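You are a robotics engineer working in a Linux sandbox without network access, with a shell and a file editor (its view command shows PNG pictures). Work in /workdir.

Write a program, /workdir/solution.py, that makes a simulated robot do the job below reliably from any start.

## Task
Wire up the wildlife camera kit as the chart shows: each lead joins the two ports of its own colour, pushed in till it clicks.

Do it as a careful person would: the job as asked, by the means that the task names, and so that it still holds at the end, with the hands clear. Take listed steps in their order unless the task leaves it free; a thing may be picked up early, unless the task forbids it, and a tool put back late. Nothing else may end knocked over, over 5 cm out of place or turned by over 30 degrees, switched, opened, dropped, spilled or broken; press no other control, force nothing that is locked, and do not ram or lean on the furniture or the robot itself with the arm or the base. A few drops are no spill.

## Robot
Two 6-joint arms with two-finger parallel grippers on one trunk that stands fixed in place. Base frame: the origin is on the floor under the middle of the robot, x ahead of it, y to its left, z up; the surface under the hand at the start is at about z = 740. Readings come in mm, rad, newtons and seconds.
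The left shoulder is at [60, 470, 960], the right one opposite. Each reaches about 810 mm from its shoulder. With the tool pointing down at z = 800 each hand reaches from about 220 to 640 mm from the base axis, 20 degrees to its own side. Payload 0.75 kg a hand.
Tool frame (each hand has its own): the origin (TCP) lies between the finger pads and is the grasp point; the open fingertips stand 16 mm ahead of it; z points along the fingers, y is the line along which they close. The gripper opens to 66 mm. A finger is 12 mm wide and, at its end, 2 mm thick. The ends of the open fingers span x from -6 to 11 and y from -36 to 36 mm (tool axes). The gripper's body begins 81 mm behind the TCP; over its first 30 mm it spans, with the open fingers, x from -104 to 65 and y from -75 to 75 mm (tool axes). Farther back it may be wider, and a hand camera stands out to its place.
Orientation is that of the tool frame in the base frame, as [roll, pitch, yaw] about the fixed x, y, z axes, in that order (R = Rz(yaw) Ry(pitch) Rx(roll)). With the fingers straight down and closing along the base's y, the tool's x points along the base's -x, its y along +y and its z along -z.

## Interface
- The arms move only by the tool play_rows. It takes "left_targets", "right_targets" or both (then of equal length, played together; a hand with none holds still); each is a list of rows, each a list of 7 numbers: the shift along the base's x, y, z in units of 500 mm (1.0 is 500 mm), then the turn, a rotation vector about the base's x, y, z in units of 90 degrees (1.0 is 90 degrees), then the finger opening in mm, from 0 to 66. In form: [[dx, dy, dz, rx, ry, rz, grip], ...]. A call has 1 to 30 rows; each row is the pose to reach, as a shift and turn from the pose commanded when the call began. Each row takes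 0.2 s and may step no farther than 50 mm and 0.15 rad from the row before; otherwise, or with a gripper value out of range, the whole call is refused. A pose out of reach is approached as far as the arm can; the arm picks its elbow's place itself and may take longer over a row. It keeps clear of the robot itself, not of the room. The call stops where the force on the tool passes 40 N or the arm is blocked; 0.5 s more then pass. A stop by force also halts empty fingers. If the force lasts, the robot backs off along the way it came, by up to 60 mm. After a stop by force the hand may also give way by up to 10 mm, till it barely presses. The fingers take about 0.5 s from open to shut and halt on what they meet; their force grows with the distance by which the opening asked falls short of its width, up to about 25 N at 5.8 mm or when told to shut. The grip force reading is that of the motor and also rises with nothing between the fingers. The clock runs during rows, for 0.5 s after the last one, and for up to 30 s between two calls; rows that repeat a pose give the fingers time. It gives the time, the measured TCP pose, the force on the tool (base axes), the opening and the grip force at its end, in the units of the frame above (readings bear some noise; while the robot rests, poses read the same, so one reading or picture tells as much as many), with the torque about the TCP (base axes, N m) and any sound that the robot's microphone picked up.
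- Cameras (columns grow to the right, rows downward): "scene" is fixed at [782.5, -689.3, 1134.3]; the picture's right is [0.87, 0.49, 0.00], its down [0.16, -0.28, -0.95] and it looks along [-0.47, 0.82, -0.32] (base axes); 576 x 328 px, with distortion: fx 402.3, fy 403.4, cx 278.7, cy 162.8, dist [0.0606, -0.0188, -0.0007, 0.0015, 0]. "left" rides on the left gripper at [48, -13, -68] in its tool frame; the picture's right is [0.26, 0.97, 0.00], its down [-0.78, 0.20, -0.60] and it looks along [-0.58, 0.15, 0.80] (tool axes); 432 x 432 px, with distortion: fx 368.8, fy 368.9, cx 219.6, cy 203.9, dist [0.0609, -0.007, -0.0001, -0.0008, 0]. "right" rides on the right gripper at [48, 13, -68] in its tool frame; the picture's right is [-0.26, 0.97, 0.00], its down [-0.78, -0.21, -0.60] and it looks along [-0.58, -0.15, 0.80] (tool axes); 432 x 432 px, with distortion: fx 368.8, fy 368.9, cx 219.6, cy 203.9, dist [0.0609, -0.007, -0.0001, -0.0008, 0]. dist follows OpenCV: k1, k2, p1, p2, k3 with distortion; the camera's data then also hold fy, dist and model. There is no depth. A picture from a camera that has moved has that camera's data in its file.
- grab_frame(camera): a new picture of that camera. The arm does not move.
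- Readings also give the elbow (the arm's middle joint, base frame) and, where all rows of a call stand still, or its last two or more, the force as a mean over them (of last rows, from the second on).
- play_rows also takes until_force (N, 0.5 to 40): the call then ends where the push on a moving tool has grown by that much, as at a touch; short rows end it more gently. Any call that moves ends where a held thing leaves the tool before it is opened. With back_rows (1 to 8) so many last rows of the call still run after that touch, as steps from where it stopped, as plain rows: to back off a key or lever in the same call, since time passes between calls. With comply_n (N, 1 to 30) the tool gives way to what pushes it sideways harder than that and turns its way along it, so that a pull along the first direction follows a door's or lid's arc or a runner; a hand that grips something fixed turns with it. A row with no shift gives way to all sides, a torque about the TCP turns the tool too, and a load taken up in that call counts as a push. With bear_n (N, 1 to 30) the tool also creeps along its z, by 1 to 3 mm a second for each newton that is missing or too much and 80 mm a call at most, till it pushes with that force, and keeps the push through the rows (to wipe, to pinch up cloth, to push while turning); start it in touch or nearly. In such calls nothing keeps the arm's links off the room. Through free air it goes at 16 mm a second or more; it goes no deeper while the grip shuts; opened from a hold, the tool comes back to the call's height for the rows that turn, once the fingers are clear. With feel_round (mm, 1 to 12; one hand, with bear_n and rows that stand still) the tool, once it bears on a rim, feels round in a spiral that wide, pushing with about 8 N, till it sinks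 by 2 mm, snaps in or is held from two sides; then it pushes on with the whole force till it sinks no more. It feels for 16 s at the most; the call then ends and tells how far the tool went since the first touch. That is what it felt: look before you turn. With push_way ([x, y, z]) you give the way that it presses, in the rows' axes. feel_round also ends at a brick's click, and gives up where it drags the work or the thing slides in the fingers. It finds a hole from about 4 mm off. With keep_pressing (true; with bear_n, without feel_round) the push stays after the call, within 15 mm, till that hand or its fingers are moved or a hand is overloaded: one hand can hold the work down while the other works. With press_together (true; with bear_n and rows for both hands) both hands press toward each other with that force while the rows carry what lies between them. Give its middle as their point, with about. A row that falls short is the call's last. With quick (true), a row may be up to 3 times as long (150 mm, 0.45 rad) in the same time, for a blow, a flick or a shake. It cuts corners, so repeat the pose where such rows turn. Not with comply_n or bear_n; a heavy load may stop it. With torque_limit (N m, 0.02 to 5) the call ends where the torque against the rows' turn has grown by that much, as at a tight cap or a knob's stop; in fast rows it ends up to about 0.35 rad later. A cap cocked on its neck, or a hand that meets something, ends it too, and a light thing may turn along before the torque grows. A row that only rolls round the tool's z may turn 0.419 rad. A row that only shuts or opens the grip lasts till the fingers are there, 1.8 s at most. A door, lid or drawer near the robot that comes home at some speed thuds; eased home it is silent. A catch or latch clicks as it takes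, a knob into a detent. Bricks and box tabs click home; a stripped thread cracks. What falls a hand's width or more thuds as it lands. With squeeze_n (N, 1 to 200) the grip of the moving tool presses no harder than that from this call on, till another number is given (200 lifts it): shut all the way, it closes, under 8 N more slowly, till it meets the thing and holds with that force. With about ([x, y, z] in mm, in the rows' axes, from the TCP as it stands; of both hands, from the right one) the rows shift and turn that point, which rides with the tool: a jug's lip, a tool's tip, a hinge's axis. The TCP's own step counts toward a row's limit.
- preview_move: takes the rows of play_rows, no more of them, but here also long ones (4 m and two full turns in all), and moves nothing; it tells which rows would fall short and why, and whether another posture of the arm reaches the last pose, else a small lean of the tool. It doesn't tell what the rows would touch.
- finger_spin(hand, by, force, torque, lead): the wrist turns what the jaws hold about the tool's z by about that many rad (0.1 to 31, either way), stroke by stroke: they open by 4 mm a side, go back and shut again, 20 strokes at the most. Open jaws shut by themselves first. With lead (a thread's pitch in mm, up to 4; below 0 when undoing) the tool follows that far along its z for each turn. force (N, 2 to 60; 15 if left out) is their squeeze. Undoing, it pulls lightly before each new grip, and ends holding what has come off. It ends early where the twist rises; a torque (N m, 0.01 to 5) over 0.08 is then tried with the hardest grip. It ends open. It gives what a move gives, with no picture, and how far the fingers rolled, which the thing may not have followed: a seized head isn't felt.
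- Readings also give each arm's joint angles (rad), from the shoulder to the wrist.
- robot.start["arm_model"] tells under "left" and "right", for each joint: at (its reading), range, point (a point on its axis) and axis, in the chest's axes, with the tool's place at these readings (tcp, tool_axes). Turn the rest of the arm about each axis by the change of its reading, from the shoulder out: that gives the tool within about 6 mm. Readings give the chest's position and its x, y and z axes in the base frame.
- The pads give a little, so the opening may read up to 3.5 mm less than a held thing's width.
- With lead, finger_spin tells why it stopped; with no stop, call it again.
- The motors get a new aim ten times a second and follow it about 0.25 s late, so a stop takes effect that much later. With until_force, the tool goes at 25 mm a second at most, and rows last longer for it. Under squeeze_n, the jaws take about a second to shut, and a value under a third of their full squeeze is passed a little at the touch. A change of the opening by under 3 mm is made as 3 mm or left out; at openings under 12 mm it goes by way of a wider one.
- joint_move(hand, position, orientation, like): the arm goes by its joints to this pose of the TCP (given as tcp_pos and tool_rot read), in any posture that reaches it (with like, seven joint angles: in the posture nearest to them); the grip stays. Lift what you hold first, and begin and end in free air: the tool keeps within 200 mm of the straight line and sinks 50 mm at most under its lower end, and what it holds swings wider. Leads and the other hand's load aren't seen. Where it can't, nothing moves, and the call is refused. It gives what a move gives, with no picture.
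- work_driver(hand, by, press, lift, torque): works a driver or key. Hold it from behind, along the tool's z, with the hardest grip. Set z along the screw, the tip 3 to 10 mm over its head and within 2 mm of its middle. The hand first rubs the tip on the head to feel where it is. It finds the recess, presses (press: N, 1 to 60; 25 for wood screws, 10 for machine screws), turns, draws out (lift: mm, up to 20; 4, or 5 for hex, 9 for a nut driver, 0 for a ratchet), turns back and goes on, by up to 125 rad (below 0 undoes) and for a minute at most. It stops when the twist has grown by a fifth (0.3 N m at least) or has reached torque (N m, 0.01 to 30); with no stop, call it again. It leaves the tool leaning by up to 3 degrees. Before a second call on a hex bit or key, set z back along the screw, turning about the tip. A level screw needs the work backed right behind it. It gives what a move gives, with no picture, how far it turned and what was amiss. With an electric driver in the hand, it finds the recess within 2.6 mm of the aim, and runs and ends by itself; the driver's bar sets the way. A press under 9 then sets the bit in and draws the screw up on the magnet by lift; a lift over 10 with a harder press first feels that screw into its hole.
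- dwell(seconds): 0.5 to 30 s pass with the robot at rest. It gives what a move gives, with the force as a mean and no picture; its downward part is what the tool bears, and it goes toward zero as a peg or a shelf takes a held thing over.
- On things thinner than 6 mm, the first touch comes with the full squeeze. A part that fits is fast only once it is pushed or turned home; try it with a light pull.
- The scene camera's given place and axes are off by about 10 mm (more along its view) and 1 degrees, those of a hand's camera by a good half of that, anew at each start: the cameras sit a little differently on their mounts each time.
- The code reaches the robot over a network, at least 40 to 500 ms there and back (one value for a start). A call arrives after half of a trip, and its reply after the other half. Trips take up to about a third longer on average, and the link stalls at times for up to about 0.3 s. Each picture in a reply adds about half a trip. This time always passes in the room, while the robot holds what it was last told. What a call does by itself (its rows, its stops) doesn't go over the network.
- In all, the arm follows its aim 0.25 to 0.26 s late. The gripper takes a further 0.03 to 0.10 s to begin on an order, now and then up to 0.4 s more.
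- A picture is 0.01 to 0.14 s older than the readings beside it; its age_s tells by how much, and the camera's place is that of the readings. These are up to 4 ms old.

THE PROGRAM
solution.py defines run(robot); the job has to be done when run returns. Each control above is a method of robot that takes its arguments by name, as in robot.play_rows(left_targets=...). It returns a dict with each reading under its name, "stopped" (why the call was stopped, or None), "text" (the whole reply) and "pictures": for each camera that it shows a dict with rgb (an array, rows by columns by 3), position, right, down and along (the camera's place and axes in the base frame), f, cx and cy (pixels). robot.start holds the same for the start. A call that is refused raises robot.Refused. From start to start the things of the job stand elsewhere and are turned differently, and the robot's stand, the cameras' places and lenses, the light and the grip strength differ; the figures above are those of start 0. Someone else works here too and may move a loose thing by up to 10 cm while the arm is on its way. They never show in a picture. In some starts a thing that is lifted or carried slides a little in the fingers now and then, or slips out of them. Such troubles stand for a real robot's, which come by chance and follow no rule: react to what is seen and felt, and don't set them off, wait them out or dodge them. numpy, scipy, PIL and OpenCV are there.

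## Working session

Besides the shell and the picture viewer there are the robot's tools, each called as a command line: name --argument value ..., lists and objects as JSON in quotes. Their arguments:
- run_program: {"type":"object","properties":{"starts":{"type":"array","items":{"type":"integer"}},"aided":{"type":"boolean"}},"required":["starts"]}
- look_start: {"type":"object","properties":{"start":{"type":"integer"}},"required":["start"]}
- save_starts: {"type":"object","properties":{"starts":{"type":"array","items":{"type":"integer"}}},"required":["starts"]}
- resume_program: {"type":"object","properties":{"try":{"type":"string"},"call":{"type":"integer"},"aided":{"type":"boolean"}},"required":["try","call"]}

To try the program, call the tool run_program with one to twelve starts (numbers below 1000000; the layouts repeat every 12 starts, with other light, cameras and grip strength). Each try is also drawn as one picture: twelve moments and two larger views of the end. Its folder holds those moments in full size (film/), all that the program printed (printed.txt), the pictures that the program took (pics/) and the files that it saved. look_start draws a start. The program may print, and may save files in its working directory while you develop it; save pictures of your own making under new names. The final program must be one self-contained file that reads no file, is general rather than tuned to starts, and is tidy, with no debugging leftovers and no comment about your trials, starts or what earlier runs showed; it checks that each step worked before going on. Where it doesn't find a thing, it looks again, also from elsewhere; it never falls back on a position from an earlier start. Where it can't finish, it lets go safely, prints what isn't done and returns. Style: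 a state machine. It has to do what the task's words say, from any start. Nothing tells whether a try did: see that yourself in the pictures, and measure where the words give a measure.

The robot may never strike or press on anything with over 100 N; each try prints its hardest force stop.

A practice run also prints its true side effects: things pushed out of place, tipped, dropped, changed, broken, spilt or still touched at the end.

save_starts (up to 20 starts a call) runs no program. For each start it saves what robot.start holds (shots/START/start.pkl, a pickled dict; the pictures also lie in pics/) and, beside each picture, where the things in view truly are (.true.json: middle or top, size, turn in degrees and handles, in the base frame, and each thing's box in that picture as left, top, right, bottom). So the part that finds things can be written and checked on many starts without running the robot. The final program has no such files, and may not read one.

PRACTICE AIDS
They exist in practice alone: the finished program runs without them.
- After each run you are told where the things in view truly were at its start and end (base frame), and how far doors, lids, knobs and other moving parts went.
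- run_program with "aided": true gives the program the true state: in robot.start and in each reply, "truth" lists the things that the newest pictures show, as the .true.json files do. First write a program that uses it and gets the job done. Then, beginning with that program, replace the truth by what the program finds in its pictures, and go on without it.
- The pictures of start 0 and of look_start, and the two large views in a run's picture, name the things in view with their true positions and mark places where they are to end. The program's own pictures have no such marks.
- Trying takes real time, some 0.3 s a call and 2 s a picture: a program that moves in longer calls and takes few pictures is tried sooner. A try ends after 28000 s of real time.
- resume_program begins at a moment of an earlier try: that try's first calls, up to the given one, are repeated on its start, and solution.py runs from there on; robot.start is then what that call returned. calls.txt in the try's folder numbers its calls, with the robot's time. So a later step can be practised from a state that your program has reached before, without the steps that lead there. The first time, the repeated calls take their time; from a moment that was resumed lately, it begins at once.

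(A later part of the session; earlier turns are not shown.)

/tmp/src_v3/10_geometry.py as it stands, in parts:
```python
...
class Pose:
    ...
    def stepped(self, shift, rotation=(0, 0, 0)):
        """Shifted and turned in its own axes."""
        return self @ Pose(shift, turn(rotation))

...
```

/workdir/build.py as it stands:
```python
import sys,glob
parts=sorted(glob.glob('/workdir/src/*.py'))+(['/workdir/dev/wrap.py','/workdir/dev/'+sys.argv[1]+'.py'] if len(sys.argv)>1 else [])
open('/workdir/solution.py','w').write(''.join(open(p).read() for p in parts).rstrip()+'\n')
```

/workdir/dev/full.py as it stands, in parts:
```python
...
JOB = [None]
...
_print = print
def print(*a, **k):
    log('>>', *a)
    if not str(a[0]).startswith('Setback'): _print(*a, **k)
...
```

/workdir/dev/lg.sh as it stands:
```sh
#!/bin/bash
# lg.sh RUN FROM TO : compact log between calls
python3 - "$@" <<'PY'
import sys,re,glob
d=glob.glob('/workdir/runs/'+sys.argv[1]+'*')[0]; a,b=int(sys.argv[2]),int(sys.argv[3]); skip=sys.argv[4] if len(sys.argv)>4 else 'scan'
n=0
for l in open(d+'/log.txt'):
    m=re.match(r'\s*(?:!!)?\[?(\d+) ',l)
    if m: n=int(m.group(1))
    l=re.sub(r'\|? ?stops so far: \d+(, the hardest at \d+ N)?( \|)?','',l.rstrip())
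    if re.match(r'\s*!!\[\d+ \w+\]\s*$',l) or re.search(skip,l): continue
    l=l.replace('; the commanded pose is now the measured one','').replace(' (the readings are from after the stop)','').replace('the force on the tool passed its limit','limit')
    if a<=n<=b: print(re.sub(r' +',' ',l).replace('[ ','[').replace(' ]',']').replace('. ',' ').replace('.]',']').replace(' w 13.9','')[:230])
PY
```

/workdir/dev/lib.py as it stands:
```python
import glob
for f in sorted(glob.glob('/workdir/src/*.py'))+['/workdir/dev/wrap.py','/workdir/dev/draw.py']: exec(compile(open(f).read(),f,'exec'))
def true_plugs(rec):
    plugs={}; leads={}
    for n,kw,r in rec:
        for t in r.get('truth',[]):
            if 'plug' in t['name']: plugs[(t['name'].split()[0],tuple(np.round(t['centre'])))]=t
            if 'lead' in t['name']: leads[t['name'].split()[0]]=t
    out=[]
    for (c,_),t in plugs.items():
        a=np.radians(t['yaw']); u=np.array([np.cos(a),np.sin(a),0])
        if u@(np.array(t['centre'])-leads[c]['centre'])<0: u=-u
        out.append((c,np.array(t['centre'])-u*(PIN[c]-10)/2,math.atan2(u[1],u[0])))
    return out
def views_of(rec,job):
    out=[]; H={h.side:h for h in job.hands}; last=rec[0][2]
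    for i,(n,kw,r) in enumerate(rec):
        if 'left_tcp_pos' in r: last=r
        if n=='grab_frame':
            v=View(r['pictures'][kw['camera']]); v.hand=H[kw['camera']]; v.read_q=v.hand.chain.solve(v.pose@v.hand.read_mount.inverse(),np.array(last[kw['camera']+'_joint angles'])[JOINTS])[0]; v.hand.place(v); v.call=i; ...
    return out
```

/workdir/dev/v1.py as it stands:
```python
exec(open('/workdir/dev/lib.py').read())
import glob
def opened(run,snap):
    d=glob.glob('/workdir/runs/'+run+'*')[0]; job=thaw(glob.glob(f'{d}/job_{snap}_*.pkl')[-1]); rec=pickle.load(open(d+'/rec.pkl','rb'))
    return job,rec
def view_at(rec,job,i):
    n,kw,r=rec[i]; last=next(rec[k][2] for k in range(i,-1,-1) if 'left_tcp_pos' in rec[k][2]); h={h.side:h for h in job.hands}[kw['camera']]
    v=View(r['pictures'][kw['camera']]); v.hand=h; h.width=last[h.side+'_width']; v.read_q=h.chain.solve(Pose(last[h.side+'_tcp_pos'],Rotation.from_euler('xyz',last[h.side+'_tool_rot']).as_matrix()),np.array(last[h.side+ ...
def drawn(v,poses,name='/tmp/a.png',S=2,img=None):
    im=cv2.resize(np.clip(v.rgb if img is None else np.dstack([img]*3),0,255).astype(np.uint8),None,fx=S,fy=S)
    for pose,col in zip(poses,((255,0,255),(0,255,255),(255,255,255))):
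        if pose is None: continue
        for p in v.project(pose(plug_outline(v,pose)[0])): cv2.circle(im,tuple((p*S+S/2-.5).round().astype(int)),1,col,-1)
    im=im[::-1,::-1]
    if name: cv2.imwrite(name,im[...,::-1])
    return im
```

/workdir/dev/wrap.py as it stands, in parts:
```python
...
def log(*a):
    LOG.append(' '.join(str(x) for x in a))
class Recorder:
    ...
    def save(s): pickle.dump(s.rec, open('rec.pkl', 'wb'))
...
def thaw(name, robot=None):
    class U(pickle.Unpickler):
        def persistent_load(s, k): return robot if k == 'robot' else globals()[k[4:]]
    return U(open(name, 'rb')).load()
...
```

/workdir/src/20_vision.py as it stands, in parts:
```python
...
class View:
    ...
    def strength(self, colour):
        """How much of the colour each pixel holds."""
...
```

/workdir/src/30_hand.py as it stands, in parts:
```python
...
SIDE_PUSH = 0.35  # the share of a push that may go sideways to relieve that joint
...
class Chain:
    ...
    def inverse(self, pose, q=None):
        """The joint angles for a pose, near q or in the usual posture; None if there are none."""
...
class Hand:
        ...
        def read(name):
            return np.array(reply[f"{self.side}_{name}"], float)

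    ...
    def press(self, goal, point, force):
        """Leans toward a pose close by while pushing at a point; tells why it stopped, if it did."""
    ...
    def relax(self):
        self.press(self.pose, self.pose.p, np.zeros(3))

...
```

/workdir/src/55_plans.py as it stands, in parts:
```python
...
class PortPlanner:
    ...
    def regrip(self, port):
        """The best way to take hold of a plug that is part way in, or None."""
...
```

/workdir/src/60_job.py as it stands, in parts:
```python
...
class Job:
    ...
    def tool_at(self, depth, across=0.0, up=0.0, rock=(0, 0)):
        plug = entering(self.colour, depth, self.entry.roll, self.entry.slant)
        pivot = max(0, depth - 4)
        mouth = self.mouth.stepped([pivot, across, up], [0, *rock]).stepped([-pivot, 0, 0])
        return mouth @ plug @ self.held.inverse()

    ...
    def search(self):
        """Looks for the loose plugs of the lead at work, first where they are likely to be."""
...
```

```bash
cd /workdir; dev/lg.sh 031_start16 241 340 " tip |scan" | cut -c1-150 | head -50; dev/lg.sh 032_start13 501 520 | cut -c1-150; dev/lg.sh 033_start15 495 545 | grep -v track | cut -c1-120 | tail -32
```

```text
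[241 0s] take_up red right
 245 track [-1.7 -1.3 -2]r[0.2 -0 0.6] sh 1.00 n 30 rms 0.28
 247 track [0.3 0 -0.2]r[0 -0.1 -0.2] sh 0.94 n 32 rms 0.31
 250 track [5.3 2.2 -7.4]r[0.6 -0.1 0.1] sh 0.85 n 35 rms 0.33
 250 track [5.1 2.1 -6.3]r[3.7 -4.4 -0.5] sh 0.89 n 33 rms 0.32
 252 track [1.8 -0.3 0.7]r[0.6 -0.3 -1.5] sh 0.89 n 41 rms 0.57
 252 track [-1 -0.5 2.3]r[3.2 -6.1 -1.2] sh 0.93 n 42 rms 0.37
 254 track [-2.3 -0.4 2]r[0.5 -0.4 -0.2] sh 0.93 n 43 rms 0.59
 255 grasped [-5.4 0 15.1]r[0 -170.7 0] wanted [-4.3 0 13.7]r[0 -170 0]
 257 slipped out
[258 360s] carry red left
 259 track [-0.5 1 0.4]r[0.6 -0.1 -0.6] sh 0.65 n 30 rms 0.70
 259 track [-3.6 0.4 2.4]r[0.3 -4.3 -0.2] sh 0.74 n 34 rms 0.48
 259 hold [-5 1 14.6]r[0.9 -170.8 0.9]
 262 track [-0.2 -0 0.2]r[0.6 -0.2 0] sh 0.83 n 38 rms 0.63
 262 track [-1.7 -0.2 0.6]r[0.3 -6.5 -0.1] sh 0.80 n 36 rms 0.45
 262 hold [-4.8 1 14.4]r[0.9 -171 1.7]
 entry [0 0] 0.5
[262 368s] enter red left
 276 track [-0.1 0.1 0.2]r[0.6 -0.2 0.2] sh 0.78 n 36 rms 0.58
 276 track [-1.2 -0.1 0.4]r[0.3 -6 -0.1] sh 0.84 n 38 rms 0.52
 276 hold [-4.7 1 14.3]r[0.7 -171.2 2.6]
 278 track [-0.4 -0.1 0.2]r[0.7 -0.2 -0.1] sh 0.85 n 40 rms 0.58
 278 hold [-4.3 0.9 14]r[1 -171.4 3.6]
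 292 track [-0.4 -0.1 0.3]r[0.6 -0.2 -0.1] sh 0.81 n 38 rms 0.54
 292 track [-1 -0.1 0.4]r[0.3 -3.9 -0.3] sh 0.80 n 37 rms 0.43
 292 hold [-4 0.8 13.6]r[1.2 -171.6 4.5]
 294 track [-0.3 -0 0.1]r[0.4 -0.2 -0.1] sh 0.83 n 39 rms 0.51
 294 track [-0.1 0.1 -0.5]r[0.3 -3.6 -0.3] sh 0.83 n 38 rms 0.51
 294 hold [-3.7 0.8 13.4]r[1.4 -171.7 5.1]
[316 418s] push red left
 !![331 play_rows] heard: snap
[331 434s] release red left
 335 released [-15 0 0]r[0 0 0] True
[335 438s] choose red left
>> watchdog
>> calls 335 sim 438 real 127 s cpu 3
[501 0s] take_up yellow right
 506 track [-8.7 -2 13.6]r[-0.8 -0 -0.5] sh 0.61 n 27 rms 0.64
 506 track [0.6 0.1 2.9]r[-44 6.3 3.9] sh 1.00 n 43 rms 0.18
 508 track None
 508 track [0.3 0.5 0.4]r[-1.5 -0.1 0.2] sh 1.00 n 46 rms 0.16
 511 track None
 511 track [0.4 0 0]r[-0.1 0 -0] sh 1.00 n 45 rms 0.17
 513 track None
 513 track [-0.3 0.2 -0]r[-0.9 -0 0] sh 1.00 n 46 rms 0.15
 515 track [5.5 0.5 -3.8]r[0 0.2 -4.4] sh 0.59 n 27 rms 0.47
 515 track [2.1 -0.1 -0.4]r[-0 -0.6 -0.6] sh 1.00 n 50 rms 0.16
 516 grasped [-6.5 0 15.5]r[0 -170.8 0] wanted [-4.3 0 13.7]r[0 -170 0]
 518 slipped out
[519 823s] carry yellow left
 520 track [0 -0.1 -1.6]r[-0.3 -0 1.2] sh 0.95 n 42 rms 0.29
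 520 hold [-6.3 -0.1 17.1]r[-1.8 -170.8 -0.3]
[512 951s] choose blue left
[512 951s] examine blue left
 plan take_up blue left [349 66 748.4]h59 t30 r0 s-0 a-8 -> [435.8 -104.4 776.1] cost 0.0 | plugs ['[349 66 748.4]h59']
[514 954s] take_up blue left
 522 grasped [-2.1 0 15.4]r[0 -149.8 0] w 14.0 wanted [-1.7 0 16.8]r[0 -150 0]
[523 973s] carry blue left
 524 hold [-2.5 -0.2 15.4]r[0.9 -149.6 -0.2] w 14.0
 527 tip [-16.3 -6 -13.1] F [2.8 -1.4 -5.2] w 13.6
 528 hold [-2.3 -0.1 15]r[0.1 -149.7 -0.1] w 13.6
 528 sight True [-1.1 -0.2 -1.4] tip [-15.6 -5.4 -11.4]
 entry [0 0] 0.0
[528 983s] enter blue left
 529 tip [-6.7 1.7 -1] F [-9.5 3.4 1.9] w 13.6
 530 tip [-4.6 -0.2 -0.5] F [-9.4 3.2 1.6] w 13.6
 531 sight True [-1 -0.3 -1] tip [-4.7 -0 -0.9]
 532 tip [-2.4 -1.1 0.2] F [-7.5 3.4 1.7] w 13.6
 533 tip [-2.4 -0.3 -0.7] F [-8.3 2.9 2.7] w 13.6
 534 tip [0.3 -0.8 -0.9] F [-9.8 2.5 1.6] w 13.6
 535 tip [3.2 -0.3 -0.1] F [-11.9 2.2 2.1] w 13.6
 536 tip [5.8 -0.1 -0] F [-13 4 2.8] w 13.6 ff 1
 537 tip [7.4 -0.1 -0.1] F [-14.4 2.3 2] w 13.6 ff 2
[537 995s] push blue left
 538 tip [9.7 -0.1 -0.1] F [-18.8 5.4 4.2] w 13.6 ff 2
 539 tip [12.1 -0 -0] F [-19.1 4.1 3.9] w 13.6 ff 2
 !![540 play_rows] heard: snap
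 540 tip [14.3 0 -0.3] F [-19.9 4.5 3.9] w 13.6 ff 2
[540 999s] release blue left
 541 tip [14.2 0.1 -0.2] F [-1.3 0 -1.1] w 13.6 ff 0
 542 tip [14.2 0 -0.2] F [-0.3 0.5 -1.3] w 13.6 ff 0
 544 released [-15 0 0]r[0 0 0] True
[544 1005s] choose blue left
[544 1005s] inspect blue left
```

```bash
cd /workdir; dev/lg.sh 033_start15 485 511 | grep -v track | cut -c1-120 | tail -24; dev/lg.sh 031_start16 262 318 | grep -v track | cut -c1-100 | awk 'NR%2==0 || /sight/' | head -36; cat > /tmp/t.py <<'E'
exec(open('/workdir/dev/v1.py').read())
job,rec=opened('031_start16',262); rec=[None]*241+rec
ims=[]
for i in (259,262):
    rec2=[rec[241]]*241+rec[241:]
    v=view_at(rec2,job,i); ims.append(drawn(v,[v.tool@job.held],None,3)[450:1100,400:900]); ims.append(drawn(v,[],None,3,v.strength('red')*1.5)[450:1100,400:900])
cv2.imwrite('/tmp/a.png',np.hstack(ims)[...,::-1][:,:,:])
E
python3 /tmp/t.py; python3 -c "
from PIL import Image; im=Image.open('/tmp/a.png'); im.resize((im.width*3//4,im.height*3//4)).save('/tmp/a.png')"
```

```text
 493 hold [1.4 -0.1 19.8]r[-0.6 -149.8 0.1] w 13.6
 493 sight True [-0.2 -1.8 -1.8] tip [-24.1 -4.8 -8.3]
 entry [-30 0] 1.5
[493 924s] enter blue left
 494 tip [-6.6 2.1 -1.6] F [-9.7 3.7 2.9] w 13.6
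 495 tip [-4.6 -0.7 -0.8] F [-9.6 4.2 1.8] w 13.6
 496 sight True [-0 -2.1 -1.6] tip [-4.7 -0.4 -1]
 497 tip [-3.5 -1.3 -0.4] F [-10.4 3.4 2.7] w 13.6
 498 tip [-1.4 0.1 -0] F [-10.7 3.7 2.1] w 13.6
 499 tip [0.4 -0.8 -0.2] F [-11.5 4.7 1.8] w 13.6
 500 tip [1.2 -0.9 -0.2] F [-18.7 6 5.3] w 13.6
 501 tip [1.4 -0.9 -0.3] F [-10.5 5.1 8.8] w 13.6 ff 1
 502 tip [1.3 -1.1 -1] F [-7.1 1.2 7.7] w 13.6 ff 2
 503 tip [2.9 0.1 -0.2] F [-5 -0.5 -1.4] w 13.6 ff 4
 504 tip [4.4 -0.3 -0.4] F [-16.9 3.9 2.1] w 13.6 ff 6
 505 tip [7.2 -0.2 -0.3] F [-17.7 3.5 -0.1] w 13.6 ff 8
[505 941s] push blue left
 506 tip [9.2 0.1 -0.2] F [-24.3 9.6 7.3] w 13.6 ff 2
 507 tip [10.1 -0.2 -0.4] F [-28 10.2 8.7] w 13.6 ff 2
 !![508 play_rows] heard: snap
 508 tip [12.9 -0.2 -0.6] F [-23.3 7.1 5.6] w 13.6 ff 4
[508 945s] release blue left
 509 tip [12.7 -0.1 -0.5] F [8.3 -3.5 0.8] w 13.6 ff 0
 510 tip [12.7 -0.2 -0.5] F [8.5 -2.5 -0.1] w 13.6 ff 0
 262 sight True [-1.4 -0.1 -0.9] tip [-22.1 -0.3 0.6]
[262 368s] enter red left
 264 tip [-5.2 -0.7 0.2] F [-2.5 2.7 2.1]
 265 sight True [-1.5 0.5 -1] tip [-5.1 -1.4 0.3]
 266 tip [-4.1 -0.7 -1.6] F [-0.4 1.1 1.3]
 268 tip [1.2 0.5 0.4] F [-5.1 5.2 1.4]
 270 tip [4.6 -1.3 0.4] F [-6.8 5.2 1.8] ff 1
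 272 tip [4.7 -1.2 0] F [-4.3 -1.4 1.5] ff 4
 274 tip [4.9 -0.8 -0.1] F [-14.8 4.5 -0.3] ff 8
 276 hold [-4.7 1 14.3]r[0.7 -171.2 2.6]
 278 hold [-4.3 0.9 14]r[1 -171.4 3.6]
 278 sight True [-1.7 -0.1 -1.1] tip [-24.4 1 -0.5]
 279 tip [-5.1 1.1 0.2] F [-5.6 4.9 1.4]
 281 sight True [-1.5 0.6 -1] tip [-4.7 -1.1 0.6]
 283 tip [-1.9 0.1 -0.1] F [-2.4 2.5 2.5]
 285 tip [3.1 0.3 0.1] F [-5.1 4.4 1.5]
 287 tip [5.4 0.4 -1.2] F [-8.6 5.6 0.5] ff 2
 289 tip [5.5 0.8 -1.4] F [-8 1.7 -3.9] ff 6
 291 tip [-6.5 1.1 -2.8] F [6.5 -7.5 -3.4]
 293 tip [-24.4 0.6 -1.1] F [5.7 -6.1 -3.8]
 294 sight True [-1.6 0.1 -0.8] tip [-24.7 1 -1.1]
 296 tip [-4.3 -0.3 1.6] F [-5.1 4.7 1.6]
 297 sight True [-1.5 0.5 -0.8] tip [-4.5 -0.7 1.6]
 298 tip [-3.1 -0.9 1.6] F [-5.1 5.6 1.4]
 300 tip [0.6 0.7 1.2] F [-4.7 5.1 1.5]
 302 tip [3.9 0.4 0.8] F [-7.2 5.7 0.3] ff 1
 304 tip [4 0.3 0.7] F [-10.4 4.1 -0.5] ff 4
 306 tip [4.2 0.3 0.5] F [-13.6 3.9 -1.2] ff 8
 308 tip [-6.5 1.1 -2] F [0.5 -1.1 2]
 310 sight True [-1.5 0.7 -1] tip [-5.1 -0.3 -0.9]
 312 tip [-1 -0 -1.1] F [-4.6 4.9 1.8]
 314 tip [3.4 0.1 -1] F [-4.8 4.2 3]
 316 tip [8.4 0.8 -1.5] F [-7.1 4.4 0.1] ff 2
 317 tip [12.4 0 -0.2] F [-5.9 4.7 -0.5] ff 2
```

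View /tmp/a.png

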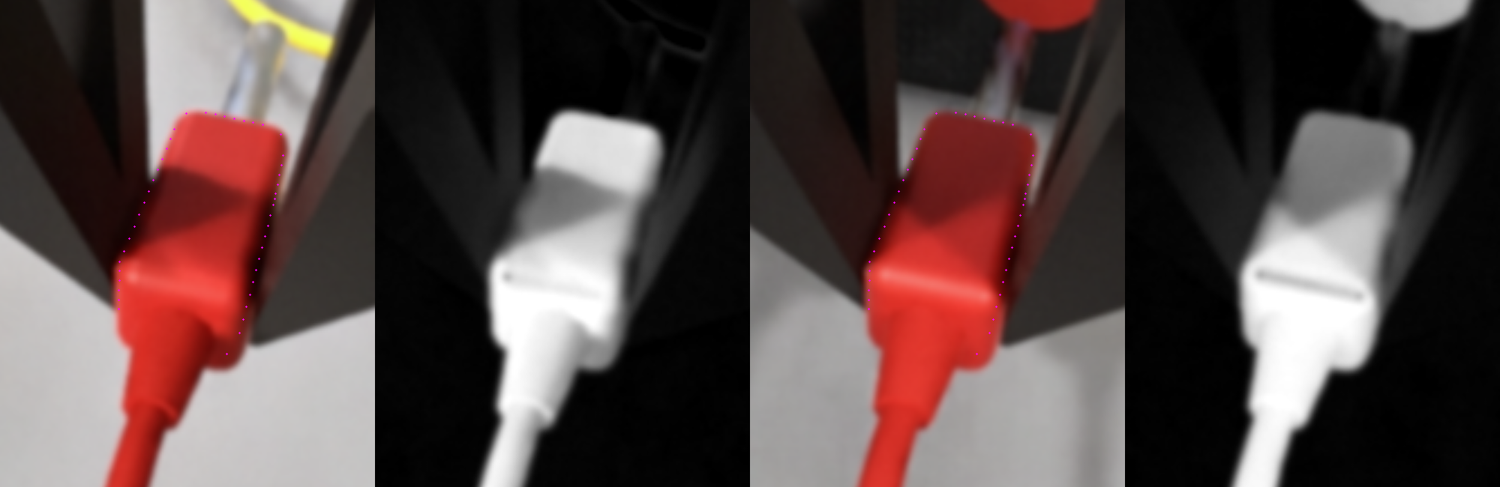

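```bash
cd /workdir; cat > dev/p2.py <<'E'
import sys,glob,re
for d in sorted(sum((glob.glob('/workdir/runs/'+a+'*') for a in sys.argv[1:]),[])):
    out=[];t=None;sh=None
    for l in open(d+'/log.txt'):
        m=re.search(r'sh (\S+) n',l)
        if m and t is None: sh=m[1]
        m=re.match(r'\[(\d+) \d+s\] (\w+) (\w)',l)
        if not m: continue
        if m[2]=='enter': t=int(m[1]); p=None
        elif t and m[2]=='push': p=int(m[1])
        elif t: out.append(f"{m[3]}{(p or int(m[1]))-t}+{int(m[1])-p if p else '!'}({sh[1:] if sh[0]=='0' else 1})"); t=None
    print(d[-11:],' '.join(out))
E
python3 dev/p2.py 029 030; cat dev/v2.py
```

```text
/029_start0 g34+3(1) g12+4(1) r9+13(.95) r11+12(.92) y9+16(.83) y10+11(1) b13+3(1) b14+6(1)
/029_start2 y8+22(.97) y9+13(.90) g11+6(.84) g12+15(.83) r9+13(1) r9+19(.90) b10+4(1) b11+9(.90)
/029_start3 y9+14(.93) y9+9(.93) g10+4(.80) r11+19(.93) r9+8(.91) b12+9(.77) b10+16(.97)
/029_start6 r11+14(1) r10+17(.94) g11+7(.83) g10+10(.81) y8+10(.97) y9+17(1) b11+7(.97) b12+8(.94)
030_start13 g11+4(.97) g12+10(1) r9+14(.71) r10+13(.86) y9+12(1) b12+6(.97) b10+5(.97) y10+16(.93)
030_start15 y9+13(1) y8+16(1) g12+9(1) g15+12(.95) r8+10(.86) r9+8(.94) b32+8(1) b11+2(.93)
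030_start16 y8+11(.85) y10+12(.79) g9+4(.79) g13+8(1) r8+17(.80) r9+18(.95) b10+8(.97) b13+4(.97)
030_start19 g9+8(.91) g10+3(.95) r9+7(.88) r8+14(.92) y9+15(.90) y10+14(.97) b11+4(1) b10+5(1)
030_start20 g12+4(1) g10+4(1) r10+18(.90) r11+14(.97) y9+12(.89) y9+15(.96) b9+3(1) b11+5(1)
030_start22 g14+3(1) g11+4(1) y9+13(1) y10+14(1) r9+13(1) b11+5(.97) b12+4(.97) r12+14(.89)
exec(open('/workdir/dev/v1.py').read())
# replays the sightings of grasps with disturbed guesses
import re
rng=np.random.default_rng(1); n=bad=0
for run in sys.argv[1:]:
    d=glob.glob('/workdir/runs/'+run+'*')[0]; rec=pickle.load(open(d+'/rec.pkl','rb'))
    for f in sorted(glob.glob(d+'/job_*_take_up.pkl')+glob.glob(d+'/job_*_shift.pkl')+glob.glob(d+'/job_*_regrip.pkl'),key=lambda f:int(f.split('_')[-2 if 'take' not in f else -3])):
        job=thaw(f); i0=job.call; job.port=job.plan.goal
        for h in job.hands: h.chain=Chain(rec[0][2],h.side)
        sight=job.sight_plugged if 'regrip' in f else job.sight_lying; plug=job.plan.handle; k=0; out=[]
        for i in range(i0+1,min(i0+22,len(rec))):
            if rec[i][0]=='play_rows' and rec[i][2][job.plan.hand.side+'_width']<20: break
            if rec[i][0]!='grab_frame': continue
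            v=view_at(rec,job,i)
            if v.hand.width>50 or k>2: break
            reach=5 if k else 21; ref=sight(v,plug,reach); k+=1
            if ref is None: out.append(f'{i}:None'); break
            for _ in range(2):
                g=ref.stepped(rng.normal(size=3)*[1,1,.3]*(1.5 if reach==5 else 5),[0,0,rng.normal()*(.02 if reach==5 else .08)]); r=sight(v,g if reach==5 else righted(g,0),reach); n+=1
                w=r and Pose().way_to(ref.inverse()@r)
                if r is None or np.linalg.norm(w[:3])>2.5 or np.linalg.norm(w[4:])>.12: bad+=1; out.append(f'{i}:'+ps(r and ref.inverse()@r))
            plug=ref
        if out: print(run,job.colour,*out)
print(bad,'of',n)
```

```bash
cd /workdir; rm dev/RESUME; python3 build.py full
```

```text
(no output)
```

run_program --starts '[41,45,47,36,38,42]' --aided true

```text
start 41: the program ran to its end; ended at 662 s after 448 calls; force stops 7, the hardest at 40 N; side effects: none; picture: runs/034_start41/film.png
truly, at the start (base frame, mm): blue lead middle [260.0, -36.0, 744.0]; blue plug middle [260.0, 121.0, 747.0], turned -93.0 degrees; blue plug middle [260.0, -193.0, 747.0], turned -90.0 degrees; yellow lead middle [305.0, 30.0, 743.0]; yellow plug middle [340.0, -182.0, 747.0], turned -80.0 degrees; red lead middle [377.0, -50.0, 744.0]; red plug middle [377.0, 115.0, 747.0], turned -89.0 degrees; red plug middle [377.0, -215.0, 747.0], turned -94.0 degrees; green lead middle [429.0, -28.0, 743.0]; green plug middle [415.0, 178.0, 747.0], turned -93.0 degrees; green plug middle [443.0, -235.0, 747.0], turned -90.0 degrees
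truly, at the end (base frame, mm): blue lead middle [387.0, -149.0, 766.0]; blue plug middle [466.0, -73.0, 776.0], turned 52.0 degrees; blue plug middle [466.0, -230.0, 776.0], turned -104.0 degrees; yellow lead middle [372.0, 132.0, 758.0]; yellow plug middle [474.0, 250.0, 776.0], turned -70.0 degrees; yellow plug middle [475.0, 19.0, 776.0], turned -17.0 degrees; red lead middle [424.0, 12.0, 770.0]; red plug middle [475.0, 125.0, 776.0], turned -88.0 degrees; red plug middle [474.0, -27.0, 776.0], turned 37.0 degrees; green lead middle [421.0, -191.0, 771.0]; green plug middle [465.0, -119.0, 776.0], turned 11.0 degrees; green plug middle [466.0, -354.0, 776.0], turned 155.0 degrees
setbacks 0
calls 448 sim 662 real 764 s cpu 59

start 45: the program ran to its end; ended at 607 s after 446 calls; force stops 4, the hardest at 40 N; side effects: none; picture: runs/034_start45/film.png
truly, at the start (base frame, mm): blue lead middle [267.0, 36.0, 744.0]; blue plug middle [266.0, 193.0, 747.0], turned -93.0 degrees; blue plug middle [269.0, -121.0, 747.0], turned -89.0 degrees; yellow lead middle [319.0, -125.0, 743.0]; yellow plug middle [309.0, 90.0, 747.0], turned -94.0 degrees; yellow plug middle [329.0, -340.0, 747.0], turned -88.0 degrees; red lead middle [391.0, 70.0, 744.0]; red plug middle [401.0, 235.0, 747.0], turned -92.0 degrees; red plug middle [381.0, -95.0, 747.0], turned -97.0 degrees; green lead middle [432.0, -174.0, 743.0]; green plug middle [443.0, 32.0, 747.0], turned -100.0 degrees; green plug middle [421.0, -381.0, 747.0], turned -97.0 degrees
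truly, at the end (base frame, mm): blue lead middle [388.0, -150.0, 766.0]; blue plug middle [466.0, -73.0, 776.0], turned 68.0 degrees; blue plug middle [467.0, -230.0, 776.0], turned 148.0 degrees; yellow lead middle [372.0, 132.0, 758.0]; yellow plug middle [475.0, 250.0, 776.0], turned -81.0 degrees; yellow plug middle [474.0, 19.0, 776.0], turned 91.0 degrees; red lead middle [388.0, 52.0, 763.0]; red plug middle [475.0, 125.0, 776.0], turned -173.0 degrees; red plug middle [474.0, -27.0, 776.0], turned -101.0 degrees; green lead middle [372.0, -238.0, 757.0]; green plug middle [467.0, -119.0, 776.0], turned 43.0 degrees; green plug middle [466.0, -355.0, 776.0], turned -123.0 degrees
setbacks 0
calls 446 sim 607 real 691 s cpu 62

start 47: the program ran to its end; ended at 717 s after 520 calls; force stops 0; side effects: none; picture: runs/034_start47/film.png
truly, at the start (base frame, mm): blue lead middle [247.0, -131.0, 744.0]; blue plug middle [253.0, 26.0, 747.0], turned -96.0 degrees; blue plug middle [242.0, -287.0, 747.0], turned -92.0 degrees; yellow lead middle [281.0, -50.0, 743.0]; yellow plug middle [276.0, 165.0, 747.0], turned -95.0 degrees; yellow plug middle [286.0, -265.0, 747.0], turned -89.0 degrees; red lead middle [325.0, -269.0, 744.0]; red plug middle [323.0, -104.0, 747.0], turned -88.0 degrees; red plug middle [327.0, -434.0, 747.0], turned -93.0 degrees; green lead middle [404.0, -153.0, 743.0]; green plug middle [405.0, 54.0, 747.0], turned -97.0 degrees; green plug middle [404.0, -360.0, 747.0], turned -94.0 degrees
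truly, at the end (base frame, mm): blue lead middle [338.0, -249.0, 766.0]; blue plug middle [416.0, -173.0, 776.0], turned 13.0 degrees; blue plug middle [416.0, -330.0, 776.0], turned -90.0 degrees; yellow lead middle [322.0, 31.0, 758.0]; yellow plug middle [425.0, 150.0, 776.0], turned -83.0 degrees; yellow plug middle [425.0, -81.0, 776.0], turned -76.0 degrees; red lead middle [338.0, -49.0, 763.0]; red plug middle [425.0, 25.0, 776.0], turned -90.0 degrees; red plug middle [425.0, -127.0, 776.0], turned -98.0 degrees; green lead middle [360.0, -297.0, 778.0]; green plug middle [416.0, -219.0, 776.0], turned -90.0 degrees; green plug middle [417.0, -455.0, 776.0], turned -90.0 degrees
setbacks 0
calls 520 sim 717 real 866 s cpu 91

start 36: the program ran to its end; ended at 903 s after 487 calls; force stops 0; side effects: none; picture: runs/034_start36/film.png
truly, at the start (base frame, mm): blue lead middle [337.0, -89.0, 744.0]; blue plug middle [224.0, 20.0, 747.0], turned -47.0 degrees; blue plug middle [450.0, -197.0, 747.0], turned -44.0 degrees; yellow lead middle [371.0, -44.0, 743.0]; yellow plug middle [228.0, 116.0, 747.0], turned -55.0 degrees; yellow plug middle [515.0, -204.0, 747.0], turned -48.0 degrees; red lead middle [365.0, 113.0, 744.0]; red plug middle [258.0, 239.0, 747.0], turned -53.0 degrees; red plug middle [474.0, -10.0, 747.0], turned -56.0 degrees; green lead middle [497.0, 3.0, 743.0]; green plug middle [363.0, 161.0, 747.0], turned -58.0 degrees; green plug middle [638.0, -149.0, 747.0], turned -50.0 degrees; wiring chart middle [641.0, 300.0, 873.0], turned -34.0 degrees
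truly, at the end (base frame, mm): blue lead middle [450.0, -44.0, 768.0]; blue plug middle [452.0, 66.0, 776.0], turned -133.0 degrees; blue plug middle [563.0, -45.0, 776.0], turned -75.0 degrees; yellow lead middle [239.0, 146.0, 757.0]; yellow plug middle [230.0, 300.0, 776.0], turned 135.0 degrees; yellow plug middle [393.0, 137.0, 776.0], turned 61.0 degrees; red lead middle [311.0, 95.0, 766.0]; red plug middle [317.0, 211.0, 776.0], turned -45.0 degrees; red plug middle [425.0, 104.0, 776.0], turned -45.0 degrees; green lead middle [506.0, -119.0, 759.0]; green plug middle [485.0, 33.0, 776.0], turned 44.0 degrees; green plug middle [652.0, -133.0, 776.0], turned 160.0 degrees
setbacks 0
calls 487 sim 903 real 986 s cpu 98

start 38: the program ran to its end; ended at 864 s after 612 calls; force stops 1, the hardest at 40 N; side effects: none; picture: runs/034_start38/film.png
truly, at the start (base frame, mm): blue lead middle [361.0, -27.0, 744.0]; blue plug middle [250.0, 84.0, 747.0], turned -49.0 degrees; blue plug middle [472.0, -138.0, 747.0], turned -45.0 degrees; yellow lead middle [317.0, 149.0, 743.0]; yellow plug middle [211.0, 333.0, 747.0], turned -66.0 degrees; yellow plug middle [424.0, -36.0, 747.0], turned -65.0 degrees; red lead middle [349.0, 106.0, 746.0]; red plug middle [218.0, 206.0, 747.0], turned -83.0 degrees; red plug middle [483.0, 9.0, 747.0], turned -49.0 degrees; green lead middle [389.0, 92.0, 743.0]; green plug middle [254.0, 240.0, 748.0], turned -33.0 degrees; green plug middle [515.0, -66.0, 747.0], turned -53.0 degrees
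truly, at the end (base frame, mm): blue lead middle [450.0, 28.0, 766.0]; blue plug middle [452.0, 137.0, 776.0], turned 137.0 degrees; blue plug middle [562.0, 25.0, 776.0], turned -141.0 degrees; yellow lead middle [264.0, 208.0, 757.0]; yellow plug middle [229.0, 370.0, 776.0], turned 135.0 degrees; yellow plug middle [392.0, 207.0, 776.0], turned 146.0 degrees; red lead middle [313.0, 165.0, 767.0]; red plug middle [317.0, 282.0, 776.0], turned 101.0 degrees; red plug middle [425.0, 175.0, 776.0], turned 143.0 degrees; green lead middle [503.0, -47.0, 757.0]; green plug middle [485.0, 104.0, 776.0], turned 66.0 degrees; green plug middle [651.0, -63.0, 776.0], turned -128.0 degrees
setbacks 0
calls 612 sim 864 real 1025 s cpu 101

start 42: the program ran to its end; ended at 603 s after 452 calls; force stops 5, the hardest at 40 N; side effects: none; picture: runs/034_start42/film.png
truly, at the start (base frame, mm): blue plug middle [274.0, 95.0, 747.0], turned -94.0 degrees; yellow lead middle [302.0, 116.0, 743.0]; yellow plug middle [277.0, 330.0, 747.0], turned -90.0 degrees; yellow plug middle [327.0, -97.0, 747.0], turned -84.0 degrees; red lead middle [450.0, 54.0, 744.0]; red plug middle [450.0, 219.0, 747.0], turned -89.0 degrees; red plug middle [450.0, -111.0, 747.0], turned -93.0 degrees; green lead middle [402.0, 38.0, 743.0]; green plug middle [407.0, 245.0, 747.0], turned -98.0 degrees; green plug middle [397.0, -169.0, 747.0], turned -95.0 degrees
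truly, at the end (base frame, mm): blue lead middle [388.0, -50.0, 765.0]; blue plug middle [466.0, 27.0, 775.0], turned -25.0 degrees; blue plug middle [467.0, -130.0, 776.0], turned -137.0 degrees; yellow lead middle [372.0, 232.0, 758.0]; yellow plug middle [475.0, 350.0, 776.0], turned -5.0 degrees; yellow plug middle [475.0, 119.0, 776.0], turned -44.0 degrees; red lead middle [388.0, 152.0, 763.0]; red plug middle [475.0, 225.0, 776.0], turned -106.0 degrees; red plug middle [475.0, 73.0, 776.0], turned 97.0 degrees; green lead middle [372.0, -138.0, 757.0]; green plug middle [466.0, -19.0, 776.0], turned -149.0 degrees; green plug middle [467.0, -255.0, 776.0], turned -161.0 degrees
setbacks 0
calls 452 sim 602 real 695 s cpu 74
```

```bash
cd /workdir
python3 dev/sm.py 034 | cut -c1-160; python3 dev/p2.py 034; for d in runs/034*; do echo $d $(grep -c "heard: snap" $d/log.txt) $(grep -c "slipped out" $d/log.txt) $(grep -A60 "inspect" $d/log.txt | grep track | tail -10 | sed 's/.*track \[ *\([-0-9.]*\).*/\1/' | tr '\n' ' '); done; grep -h "heard" runs/034*/log.txt | grep -v snap | head
```

```text
== 034_start36
55 tow green R [595 -96 742]h-45 t42 s45 a-3 -> [628 -322 742] h38 c4
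164 tow red R [428 54 742]h-51 t30 s60 a-1 -> [356 -51 742] h27 c4
   487 calls 487 sim 903 real 986 s cpu 98
== 034_start38
87 take_up red L [432 36 748]h-23 t20 a-8 -> [433 178] c3 =138 unclicked
138 regrip red L [418 163]h45 t20 a-8 -> [433 178] c10 =158 OK
162 shift yellow R [421 -26 748]h-54 t0 a-2 -> [453 -82] h-60 c6
186 take_up yellow L [256 277 748]h118 t10 a3 -> [238 374] c5 =280 OK
283 take_up yellow L [382 24 748]h-56 t20 a-8 -> [401 210] c3 =333 unclicked
333 regrip yellow L [384 193]h45 t20 a-8 -> [401 210] c8 =363 unclicked
363 regrip yellow L [384 194]h45 t20 a-8 -> [401 210] c8 =392 OK
396 shift green R [484 -47 748]h-30 t15 s14 a-2 -> [601 -231] h-49 c3
   544 stop 40 N
   612 calls 612 sim 864 real 1025 s cpu 101
== 034_start41
   178 stop 40 N
   179 stop 40 N
   181 stop 40 N
   182 stop 40 N
   183 stop 40 N
   184 stop 40 N
   236 stop 40 N
   448 calls 448 sim 662 real 764 s cpu 59
== 034_start42
50 shift red L [445 209 748]h90 t0 r-20 a-2 -> [358 327] h101 c3
   108 stop 40 N
   110 stop 40 N
   111 stop 40 N
   374 stop 40 N
   376 stop 40 N
   452 calls 452 sim 602 real 695 s cpu 74
== 034_start45
56 shift green R [421 -381 748]h-93 t-30 a-2 -> [366 -472] h-99 c1
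   195 stop 40 N
   196 stop 40 N
   198 stop 40 N
   199 stop 40 N
   446 calls 446 sim 607 real 691 s cpu 62
== 034_start47
56 tow green R [410 -294 742]h-89 t42 s60 a-2 -> [317 -429 742] h-101 c4
182 shift red R [328 -112]h90 t0 a-2 -> [317 25] h93 c1
   520 calls 520 sim 717 real 866 s cpu 91
034_start36 g10+7(.96) g12+5(.87) r10+19(1) r12+18(1) y9+15(1) y9+16(.96) b11+9(.96) b14+4(.96)
034_start38 r9+9(.79) r9+23(.93) y56+19(.88) y8+22(.93) g11+4(.89) g11+10(1) b11+10(1) b10+2(1)
034_start41 g11+8(.88) g12+7(1) r10+21(1) r13+18(1) y10+14(1) y10+15(1) b11+9(.97) b13+8(1)
034_start42 r10+18(.96) r9+15(1) g10+5(.87) g11+7(1) y9+10(1) y11+17(1) b11+14(.94) b12+11(1)
034_start45 g10+7(1) g10+8(.77) r10+19(1) r10+12(.90) y9+16(.90) y10+10(.95) b11+9(1) b12+7(1)
034_start47 g11+8(.63) g11+7(.86) r12+12(.93) r10+18(1) y12+22(.97) y12+17(.89) b11+10(.86) b10+4(1)
runs/034_start36 8 0 -2.1 -1. -1.6 -0.2 -0.4 -2.2 -0.7
runs/034_start38 8 0 -2.6 -1.9 -2.1 -1.3 -1.8 -2.1 -2.6 -1.8
runs/034_start41 8 0 -0.9 -1.9 -1. -0.9 -0.5 -1. -1. -2.
runs/034_start42 8 0 -0.2 0.1 0.7 -1.6 -2.3 -0.5 0. -1.2
runs/034_start45 8 0 -3.4 -2.5 -0.6 -1.2 -0.2 -0.3 0.2 -2. -0.9
runs/034_start47 8 0 -0.2 -0.9 -0.5 -0.2 -0.2 -0.8 -0.1 -0.9
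```

```bash
cd /workdir; dev/lg.sh 034_start41 166 188 | grep -v track | cut -c1-110;  dev/lg.sh 034_start45 186 203 | grep -v track | cut -c1-110; dev/lg.sh 034_start38 303 392 | grep -v "track" | cut -c1-110 | awk '!/ tip / || NR%2==0'
```

```text
 166 tip [12.2 0.8 -0.2] F [-1.7 9.1 -3.1] w 13.7 ff 7
 167 tip [13.2 0.6 -1.1] F [-15.5 -10.5 0.1] w 13.7 ff 7
 168 tip [13.4 0.6 -1.2] F [-17.9 -12.4 2.6] w 13.7 ff 7
 169 tip [18 -0.1 0.2] F [2.7 13.8 -6.2] w 13.7 ff 8
 170 tip [18.3 0.1 1.1] F [-16.7 -11.6 2.7] w 13.7 ff 8
 171 tip [18.7 0 1.1] F [-19.5 -11.9 1.6] w 13.7 ff 10
 172 tip [19.6 0.4 0.9] F [-19.9 -7.8 2.2] w 13.7 ff 13
 173 tip [19.7 0.4 0.9] F [-23.5 -10.5 1.2] w 13.7 ff 15
 174 tip [20.2 0.2 0.8] F [-27 -12.3 0.8] w 13.7 ff 18
 175 tip [20.6 0.3 0.7] F [-19.1 2 -0.3] w 13.7 ff 20
 176 tip [20.7 0.4 0.7] F [-32.1 -15.6 -0.2] w 13.7 ff 23
 177 tip [20.8 0.8 0.7] F [-32.8 -15.7 0.2] w 13.7 ff 25
 !![178 play_rows] stopped in row 2 (right hand): limit at 40 N
 178 tip [20.4 1.2 0.9] F [0.9 2.3 3.6] w 13.7 ff 28
 !![179 play_rows] stopped in row 3 (right hand): limit at 40 N
 179 tip [21 1.4 -1.3] F [2.4 4.6 2.3] w 13.7 ff 30
 180 tip [27.6 0.5 0.7] F [-18.4 3 -8.7] w 13.7 ff 30
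 !![181 play_rows] stopped in row 2 (right hand): limit at 40 N
 181 tip [28.8 1.1 1.2] F [4.3 5.8 3.8] w 13.7 ff 30
 !![182 play_rows] stopped in row 3 (right hand): limit at 40 N
 182 tip [29.1 1.1 0.6] F [1.8 3.8 4] w 13.7 ff 30
 !![183 play_rows] stopped in row 3 (right hand): limit at 40 N
 183 tip [29.8 1.5 -0.5] F [4.2 5.8 5] w 13.7 ff 30
 !![184 play_rows] heard: snap | stopped in row 3 (right hand): limit at 40 N
 184 tip [31.4 1 -0.8] F [3.4 5.6 4.5] w 13.7 ff 30
[184 276s] release red right
 185 tip [31.3 0.9 -0.8] F [1.5 3.4 -0.6] w 13.7 ff 0
 186 tip [31.3 0.9 -0.7] F [2.7 3.3 -0.4] w 13.7 ff 0
 188 released [-15 0 0]r[0 0 0] True
[188 281s] choose red right
[188 281s] examine red right
 186 tip [17.9 0.7 -0.7] F [-13.7 -9.7 0.4] ff 7
 187 tip [18.6 0.7 -1] F [-12.4 -7.4 1] ff 7
 188 tip [18.9 0.7 -1.1] F [-9.3 1.8 -1.4] ff 10
 189 tip [19.3 0.5 -1] F [-11.7 2.8 -3.4] ff 12
 190 tip [19.7 0.4 -0.8] F [-19 -8 -2.2] ff 14
 191 tip [20 0.4 -0.9] F [-20.4 -6.5 -0.9] ff 17
 192 tip [20.8 0.4 -0.1] F [-27.5 -12.1 -2.4] ff 20
 193 tip [21.1 0.5 -0.2] F [-26.4 -6.3 2] ff 22
 194 tip [21.2 0.7 -0.2] F [-33.6 -18.1 -2.3] ff 24
 !![195 play_rows] stopped in row 2 (right hand): limit at 40 N
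 195 tip [20.9 0.7 -0.1] F [-0.9 -3.7 -0.5] ff 27
 !![196 play_rows] stopped in row 3 (right hand): limit at 40 N
 196 tip [21.1 1 -0.9] F [-0.5 -1.7 -1.3] ff 30
 197 tip [29.1 0.5 1.6] F [-14.4 7 -8.7] ff 30
 !![198 play_rows] stopped in row 2 (right hand): limit at 40 N
 198 tip [30 0.4 1.8] F [2.4 3.7 4.4] ff 30
 !![199 play_rows] heard: snap | stopped in row 3 (right hand): limit at 40 N
 199 tip [30.4 0.7 -0.2] F [2.4 4.4 4.7] ff 30
[199 276s] release red right
 200 tip [30.3 0.6 -0.1] F [1.5 2.1 -1.1] ff 0
 201 tip [30.3 0.6 -0.1] F [3.3 5.2 -2.3] ff 0
 203 released [-15 0 0]r[0 0 0] True
[203 281s] choose red right
[203 281s] examine red right
 304 tip [-3.1 -0 0.4] F [-1.2 -8.1 -3.2] w 13.7
 306 tip [1.7 0.1 0.6] F [-2.5 -4.3 -2.4] w 13.7
[307 436s] push yellow left
 309 tip [9.4 -0.1 -0.4] F [-3.8 -0.3 -0.5] w 13.7 ff 2
 311 tip [10.4 -0.4 -0.6] F [-7.7 -4.2 3.2] w 13.7 ff 4
 313 tip [16.5 0 -1.4] F [-8 -7 -5.4] w 13.7 ff 8
 315 tip [17 -0.2 -1.3] F [-11.6 -5 -4.2] w 13.7 ff 10
 317 tip [17.9 0.2 0.8] F [-15.4 -2.3 8.7] w 13.7 ff 13
 319 tip [17.8 0.1 0.9] F [-19.9 -0.8 6.5] w 13.7 ff 18
 321 tip [17.9 -0.5 0.8] F [-21 14.4 6] w 13.7 ff 23
 323 tip [17.9 -0.8 0.9] F [-22.7 10.6 4.5] w 14.1 ff 28
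 325 tip [18.5 -2 0.7] F [-20 4.4 -4.8] w 14.1 ff 30
 327 tip [20.5 -1.3 1.2] F [-23.7 11.8 2.3] w 14.1 ff 30
 329 tip [20.6 -1.5 1.1] F [-22.4 2.4 -5] w 14.1 ff 30
[329 460s] release yellow left
 330 tip [20.8 -1.1 1] F [-0.3 3.3 -2.9] w 14.1 ff 0
 333 released [-24.2 0 0]r[0 0 0] False
[333 466s] choose yellow left
 plan regrip yellow left [384 193.5 776.1]h45 t20 r0 s-0 a-8 -> [401.1 210.5 776.1] cost 8.0 | plugs []
[333 466s] regrip yellow left
 341 grasped [-4.9 0 14.4]r[0 -159.9 0] w 14.1 wanted [-4.2 0 12.7]r[0 -160 0]
[341 474s] push yellow left
 342 tip [19.2 -0.2 -0.1] F [-5 3.2 2.1] w 14.1 ff 2
 344 tip [19.1 -0.2 -0.2] F [-7.4 2.5 -0.2] w 14.1 ff 7
 346 tip [19.2 0.1 -0.2] F [-12.9 0.6 1.7] w 13.7 ff 12
 348 tip [19.1 0.2 -0.2] F [-17.5 -0.5 0.9] w 13.7 ff 17
 350 tip [19.6 -0 -0.3] F [-21.5 6.7 1.1] w 13.7 ff 22
 352 tip [19.7 -0.4 -0.3] F [-21.9 13.6 -3.5] w 13.7 ff 27
 354 tip [19.4 -0.5 -0.3] F [-23.5 16.8 -0.9] w 13.7 ff 30
 356 tip [21.8 -0.3 0.4] F [-24.1 16.3 2.7] w 14.1 ff 30
 358 tip [21.9 -0.2 0.4] F [-20.5 14.4 -2.8] w 13.7 ff 30
[359 493s] release yellow left
 361 tip [22.1 -0.8 0.4] F [-0.5 3 1.8] w 14.1 ff 0
 363 released [-22.9 0 0]r[-0.8 0 0] False
[363 498s] choose yellow left
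 plan regrip yellow left [384.9 194.4 776.1]h45 t20 r0 s-0 a-8 -> [401.1 210.5 776.1] cost 8.0 | plugs []
[363 498s] regrip yellow left
 373 grasped [-2.7 0 12.1]r[0 -159.9 0] w 13.7 wanted [-4.2 0 12.7]r[0 -160 0]
[373 507s] push yellow left
 375 tip [21.5 -0.2 -0.1] F [-7.4 0.7 2.2] w 13.7 ff 4
 377 tip [21.5 -0.3 -0.1] F [-10.3 2.2 -0.1] w 13.7 ff 10
 379 tip [21.5 -0.3 -0.1] F [-15.7 2.6 -1.9] w 13.7 ff 14
 381 tip [21.5 -0.3 -0.2] F [-19.9 1.4 -1.5] w 13.7 ff 20
 383 tip [22 -0.7 -0.5] F [-23.8 6.4 -4.5] w 13.7 ff 24
 385 tip [22 -0.7 -0.5] F [-23.8 2.1 -4] w 13.7 ff 30
 387 tip [22.2 -1.2 -0.5] F [-22.7 4.4 -5.7] w 14.1 ff 30
 !![388 play_rows] heard: snap
 388 tip [26.9 -0.7 0.6] F [-23.7 18.2 3.1] w 13.7 ff 30
[388 523s] release yellow left
 389 tip [27.1 -0.3 0.8] F [-1.6 4 3.6] w 13.7 ff 0
 392 released [-15 0 0]r[-2 0 0] True
[392 528s] choose yellow left
[392 528s] examine green left
```

```bash
cd /workdir; dev/lg.sh 034_start38 262 277 | grep -v "track" | cut -c1-110; cat > dev/x1.py <<'E'
exec(open('/workdir/dev/full.py').read().split('def experiment')[0])
def experiment(robot):
    global MOST_LAG, SIDE_PUSH
    job = thaw('/workdir/runs/034_start38/job_333_regrip.pkl', robot); robot.n = job.call; JOB[0] = job
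    job.regrip(); hand = job.hand; a = job.mouth.R[:, 0]; SIDE_PUSH = 1e-3
    def step(lag, roll=0, rock=(0, 0), name=''):
        global MOST_LAG
        MOST_LAG = lag; d, c, u = job.tip
        goal = job.tool_at(d + 1, c / 2, u / 2, rock); goal = job.mouth.stepped([0, 0, 0], [roll, 0, 0]) @ job.mouth.inverse() @ goal
        st = hand.press(goal, job.mouth.p, a * lag * 72 / 0.425)
        _print(robot.n, lag, roll, rock, job.tip, hand.force @ job.mouth.R, (st or '')[:60], hand.clicked)
    hand.clicked = False
    for args in [(.06,), (.1,), (.125,), (.125,), (.125, .1), (.125, -.1), (.125, .1), (.125, 0), (.14,), (.14,), (.16,), (.16,), (.19,), (.19,)]:
        step(*args)
        if hand.clicked: break
    hand.relax(); _print(job.tip)
E
python3 - <<'E'
s=open('/workdir/dev/x1.py').read().split('\n',1)[1]
open('/workdir/dev/x1.py','w').write(open('/workdir/dev/full.py').read().split('def experiment')[0]+s)
E
python3 build.py x1; ls runs/034_start38/job_333*
```

```text
 262 tip [17.6 -0.3 -0.5] F [-3.6 -0.6 -5.3] w 13.7 ff 8
 263 tip [18.6 -0.5 -0.4] F [-8.3 0.6 -1.5] w 13.7 ff 8
 264 tip [19.2 -0.5 -0.4] F [-10.5 2.3 -0.8] w 13.7 ff 10
 265 tip [19.7 -0.4 -0.4] F [-12.8 0.7 -1.1] w 13.7 ff 12
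 266 tip [20 -0.4 -0.3] F [-14.7 -2 -0.3] w 13.7 ff 15
 267 tip [24.5 -0.3 -0.2] F [-11.7 1.7 -1.5] w 13.7 ff 18
 268 tip [27.7 -0.6 -0.4] F [-13.3 -1.9 -1.1] w 13.7 ff 18
 269 tip [28 -0.7 -0.4] F [-18.9 1.6 -0.1] w 13.7 ff 18
 270 tip [28 -0.7 -0.4] F [-21.4 5 0] w 13.7 ff 20
 271 tip [28 -0.7 -0.4] F [-23.6 3.4 0.6] w 13.7 ff 22
 272 tip [28 -0.7 -0.4] F [-25.7 1.7 0.3] w 13.7 ff 25
 273 tip [28 -0.7 -0.4] F [-27.2 -1 -1.8] w 13.7 ff 28
 274 tip [28 -0.8 -0.5] F [-29.8 0.9 -1.1] w 13.7 ff 30
 275 tip [28.7 -0.9 -0.4] F [-30.8 4 7.5] w 13.7 ff 30
 !![276 play_rows] heard: snap
 276 tip [29.5 -0.8 0.9] F [-28.6 1.3 13.4] w 13.7 ff 30
[276 389s] release yellow left
 277 tip [29.3 -0.7 1.2] F [0.3 5.2 -2.9] w 13.7 ff 0
runs/034_start38/job_333_choose.pkl
runs/034_start38/job_333_regrip.pkl
```

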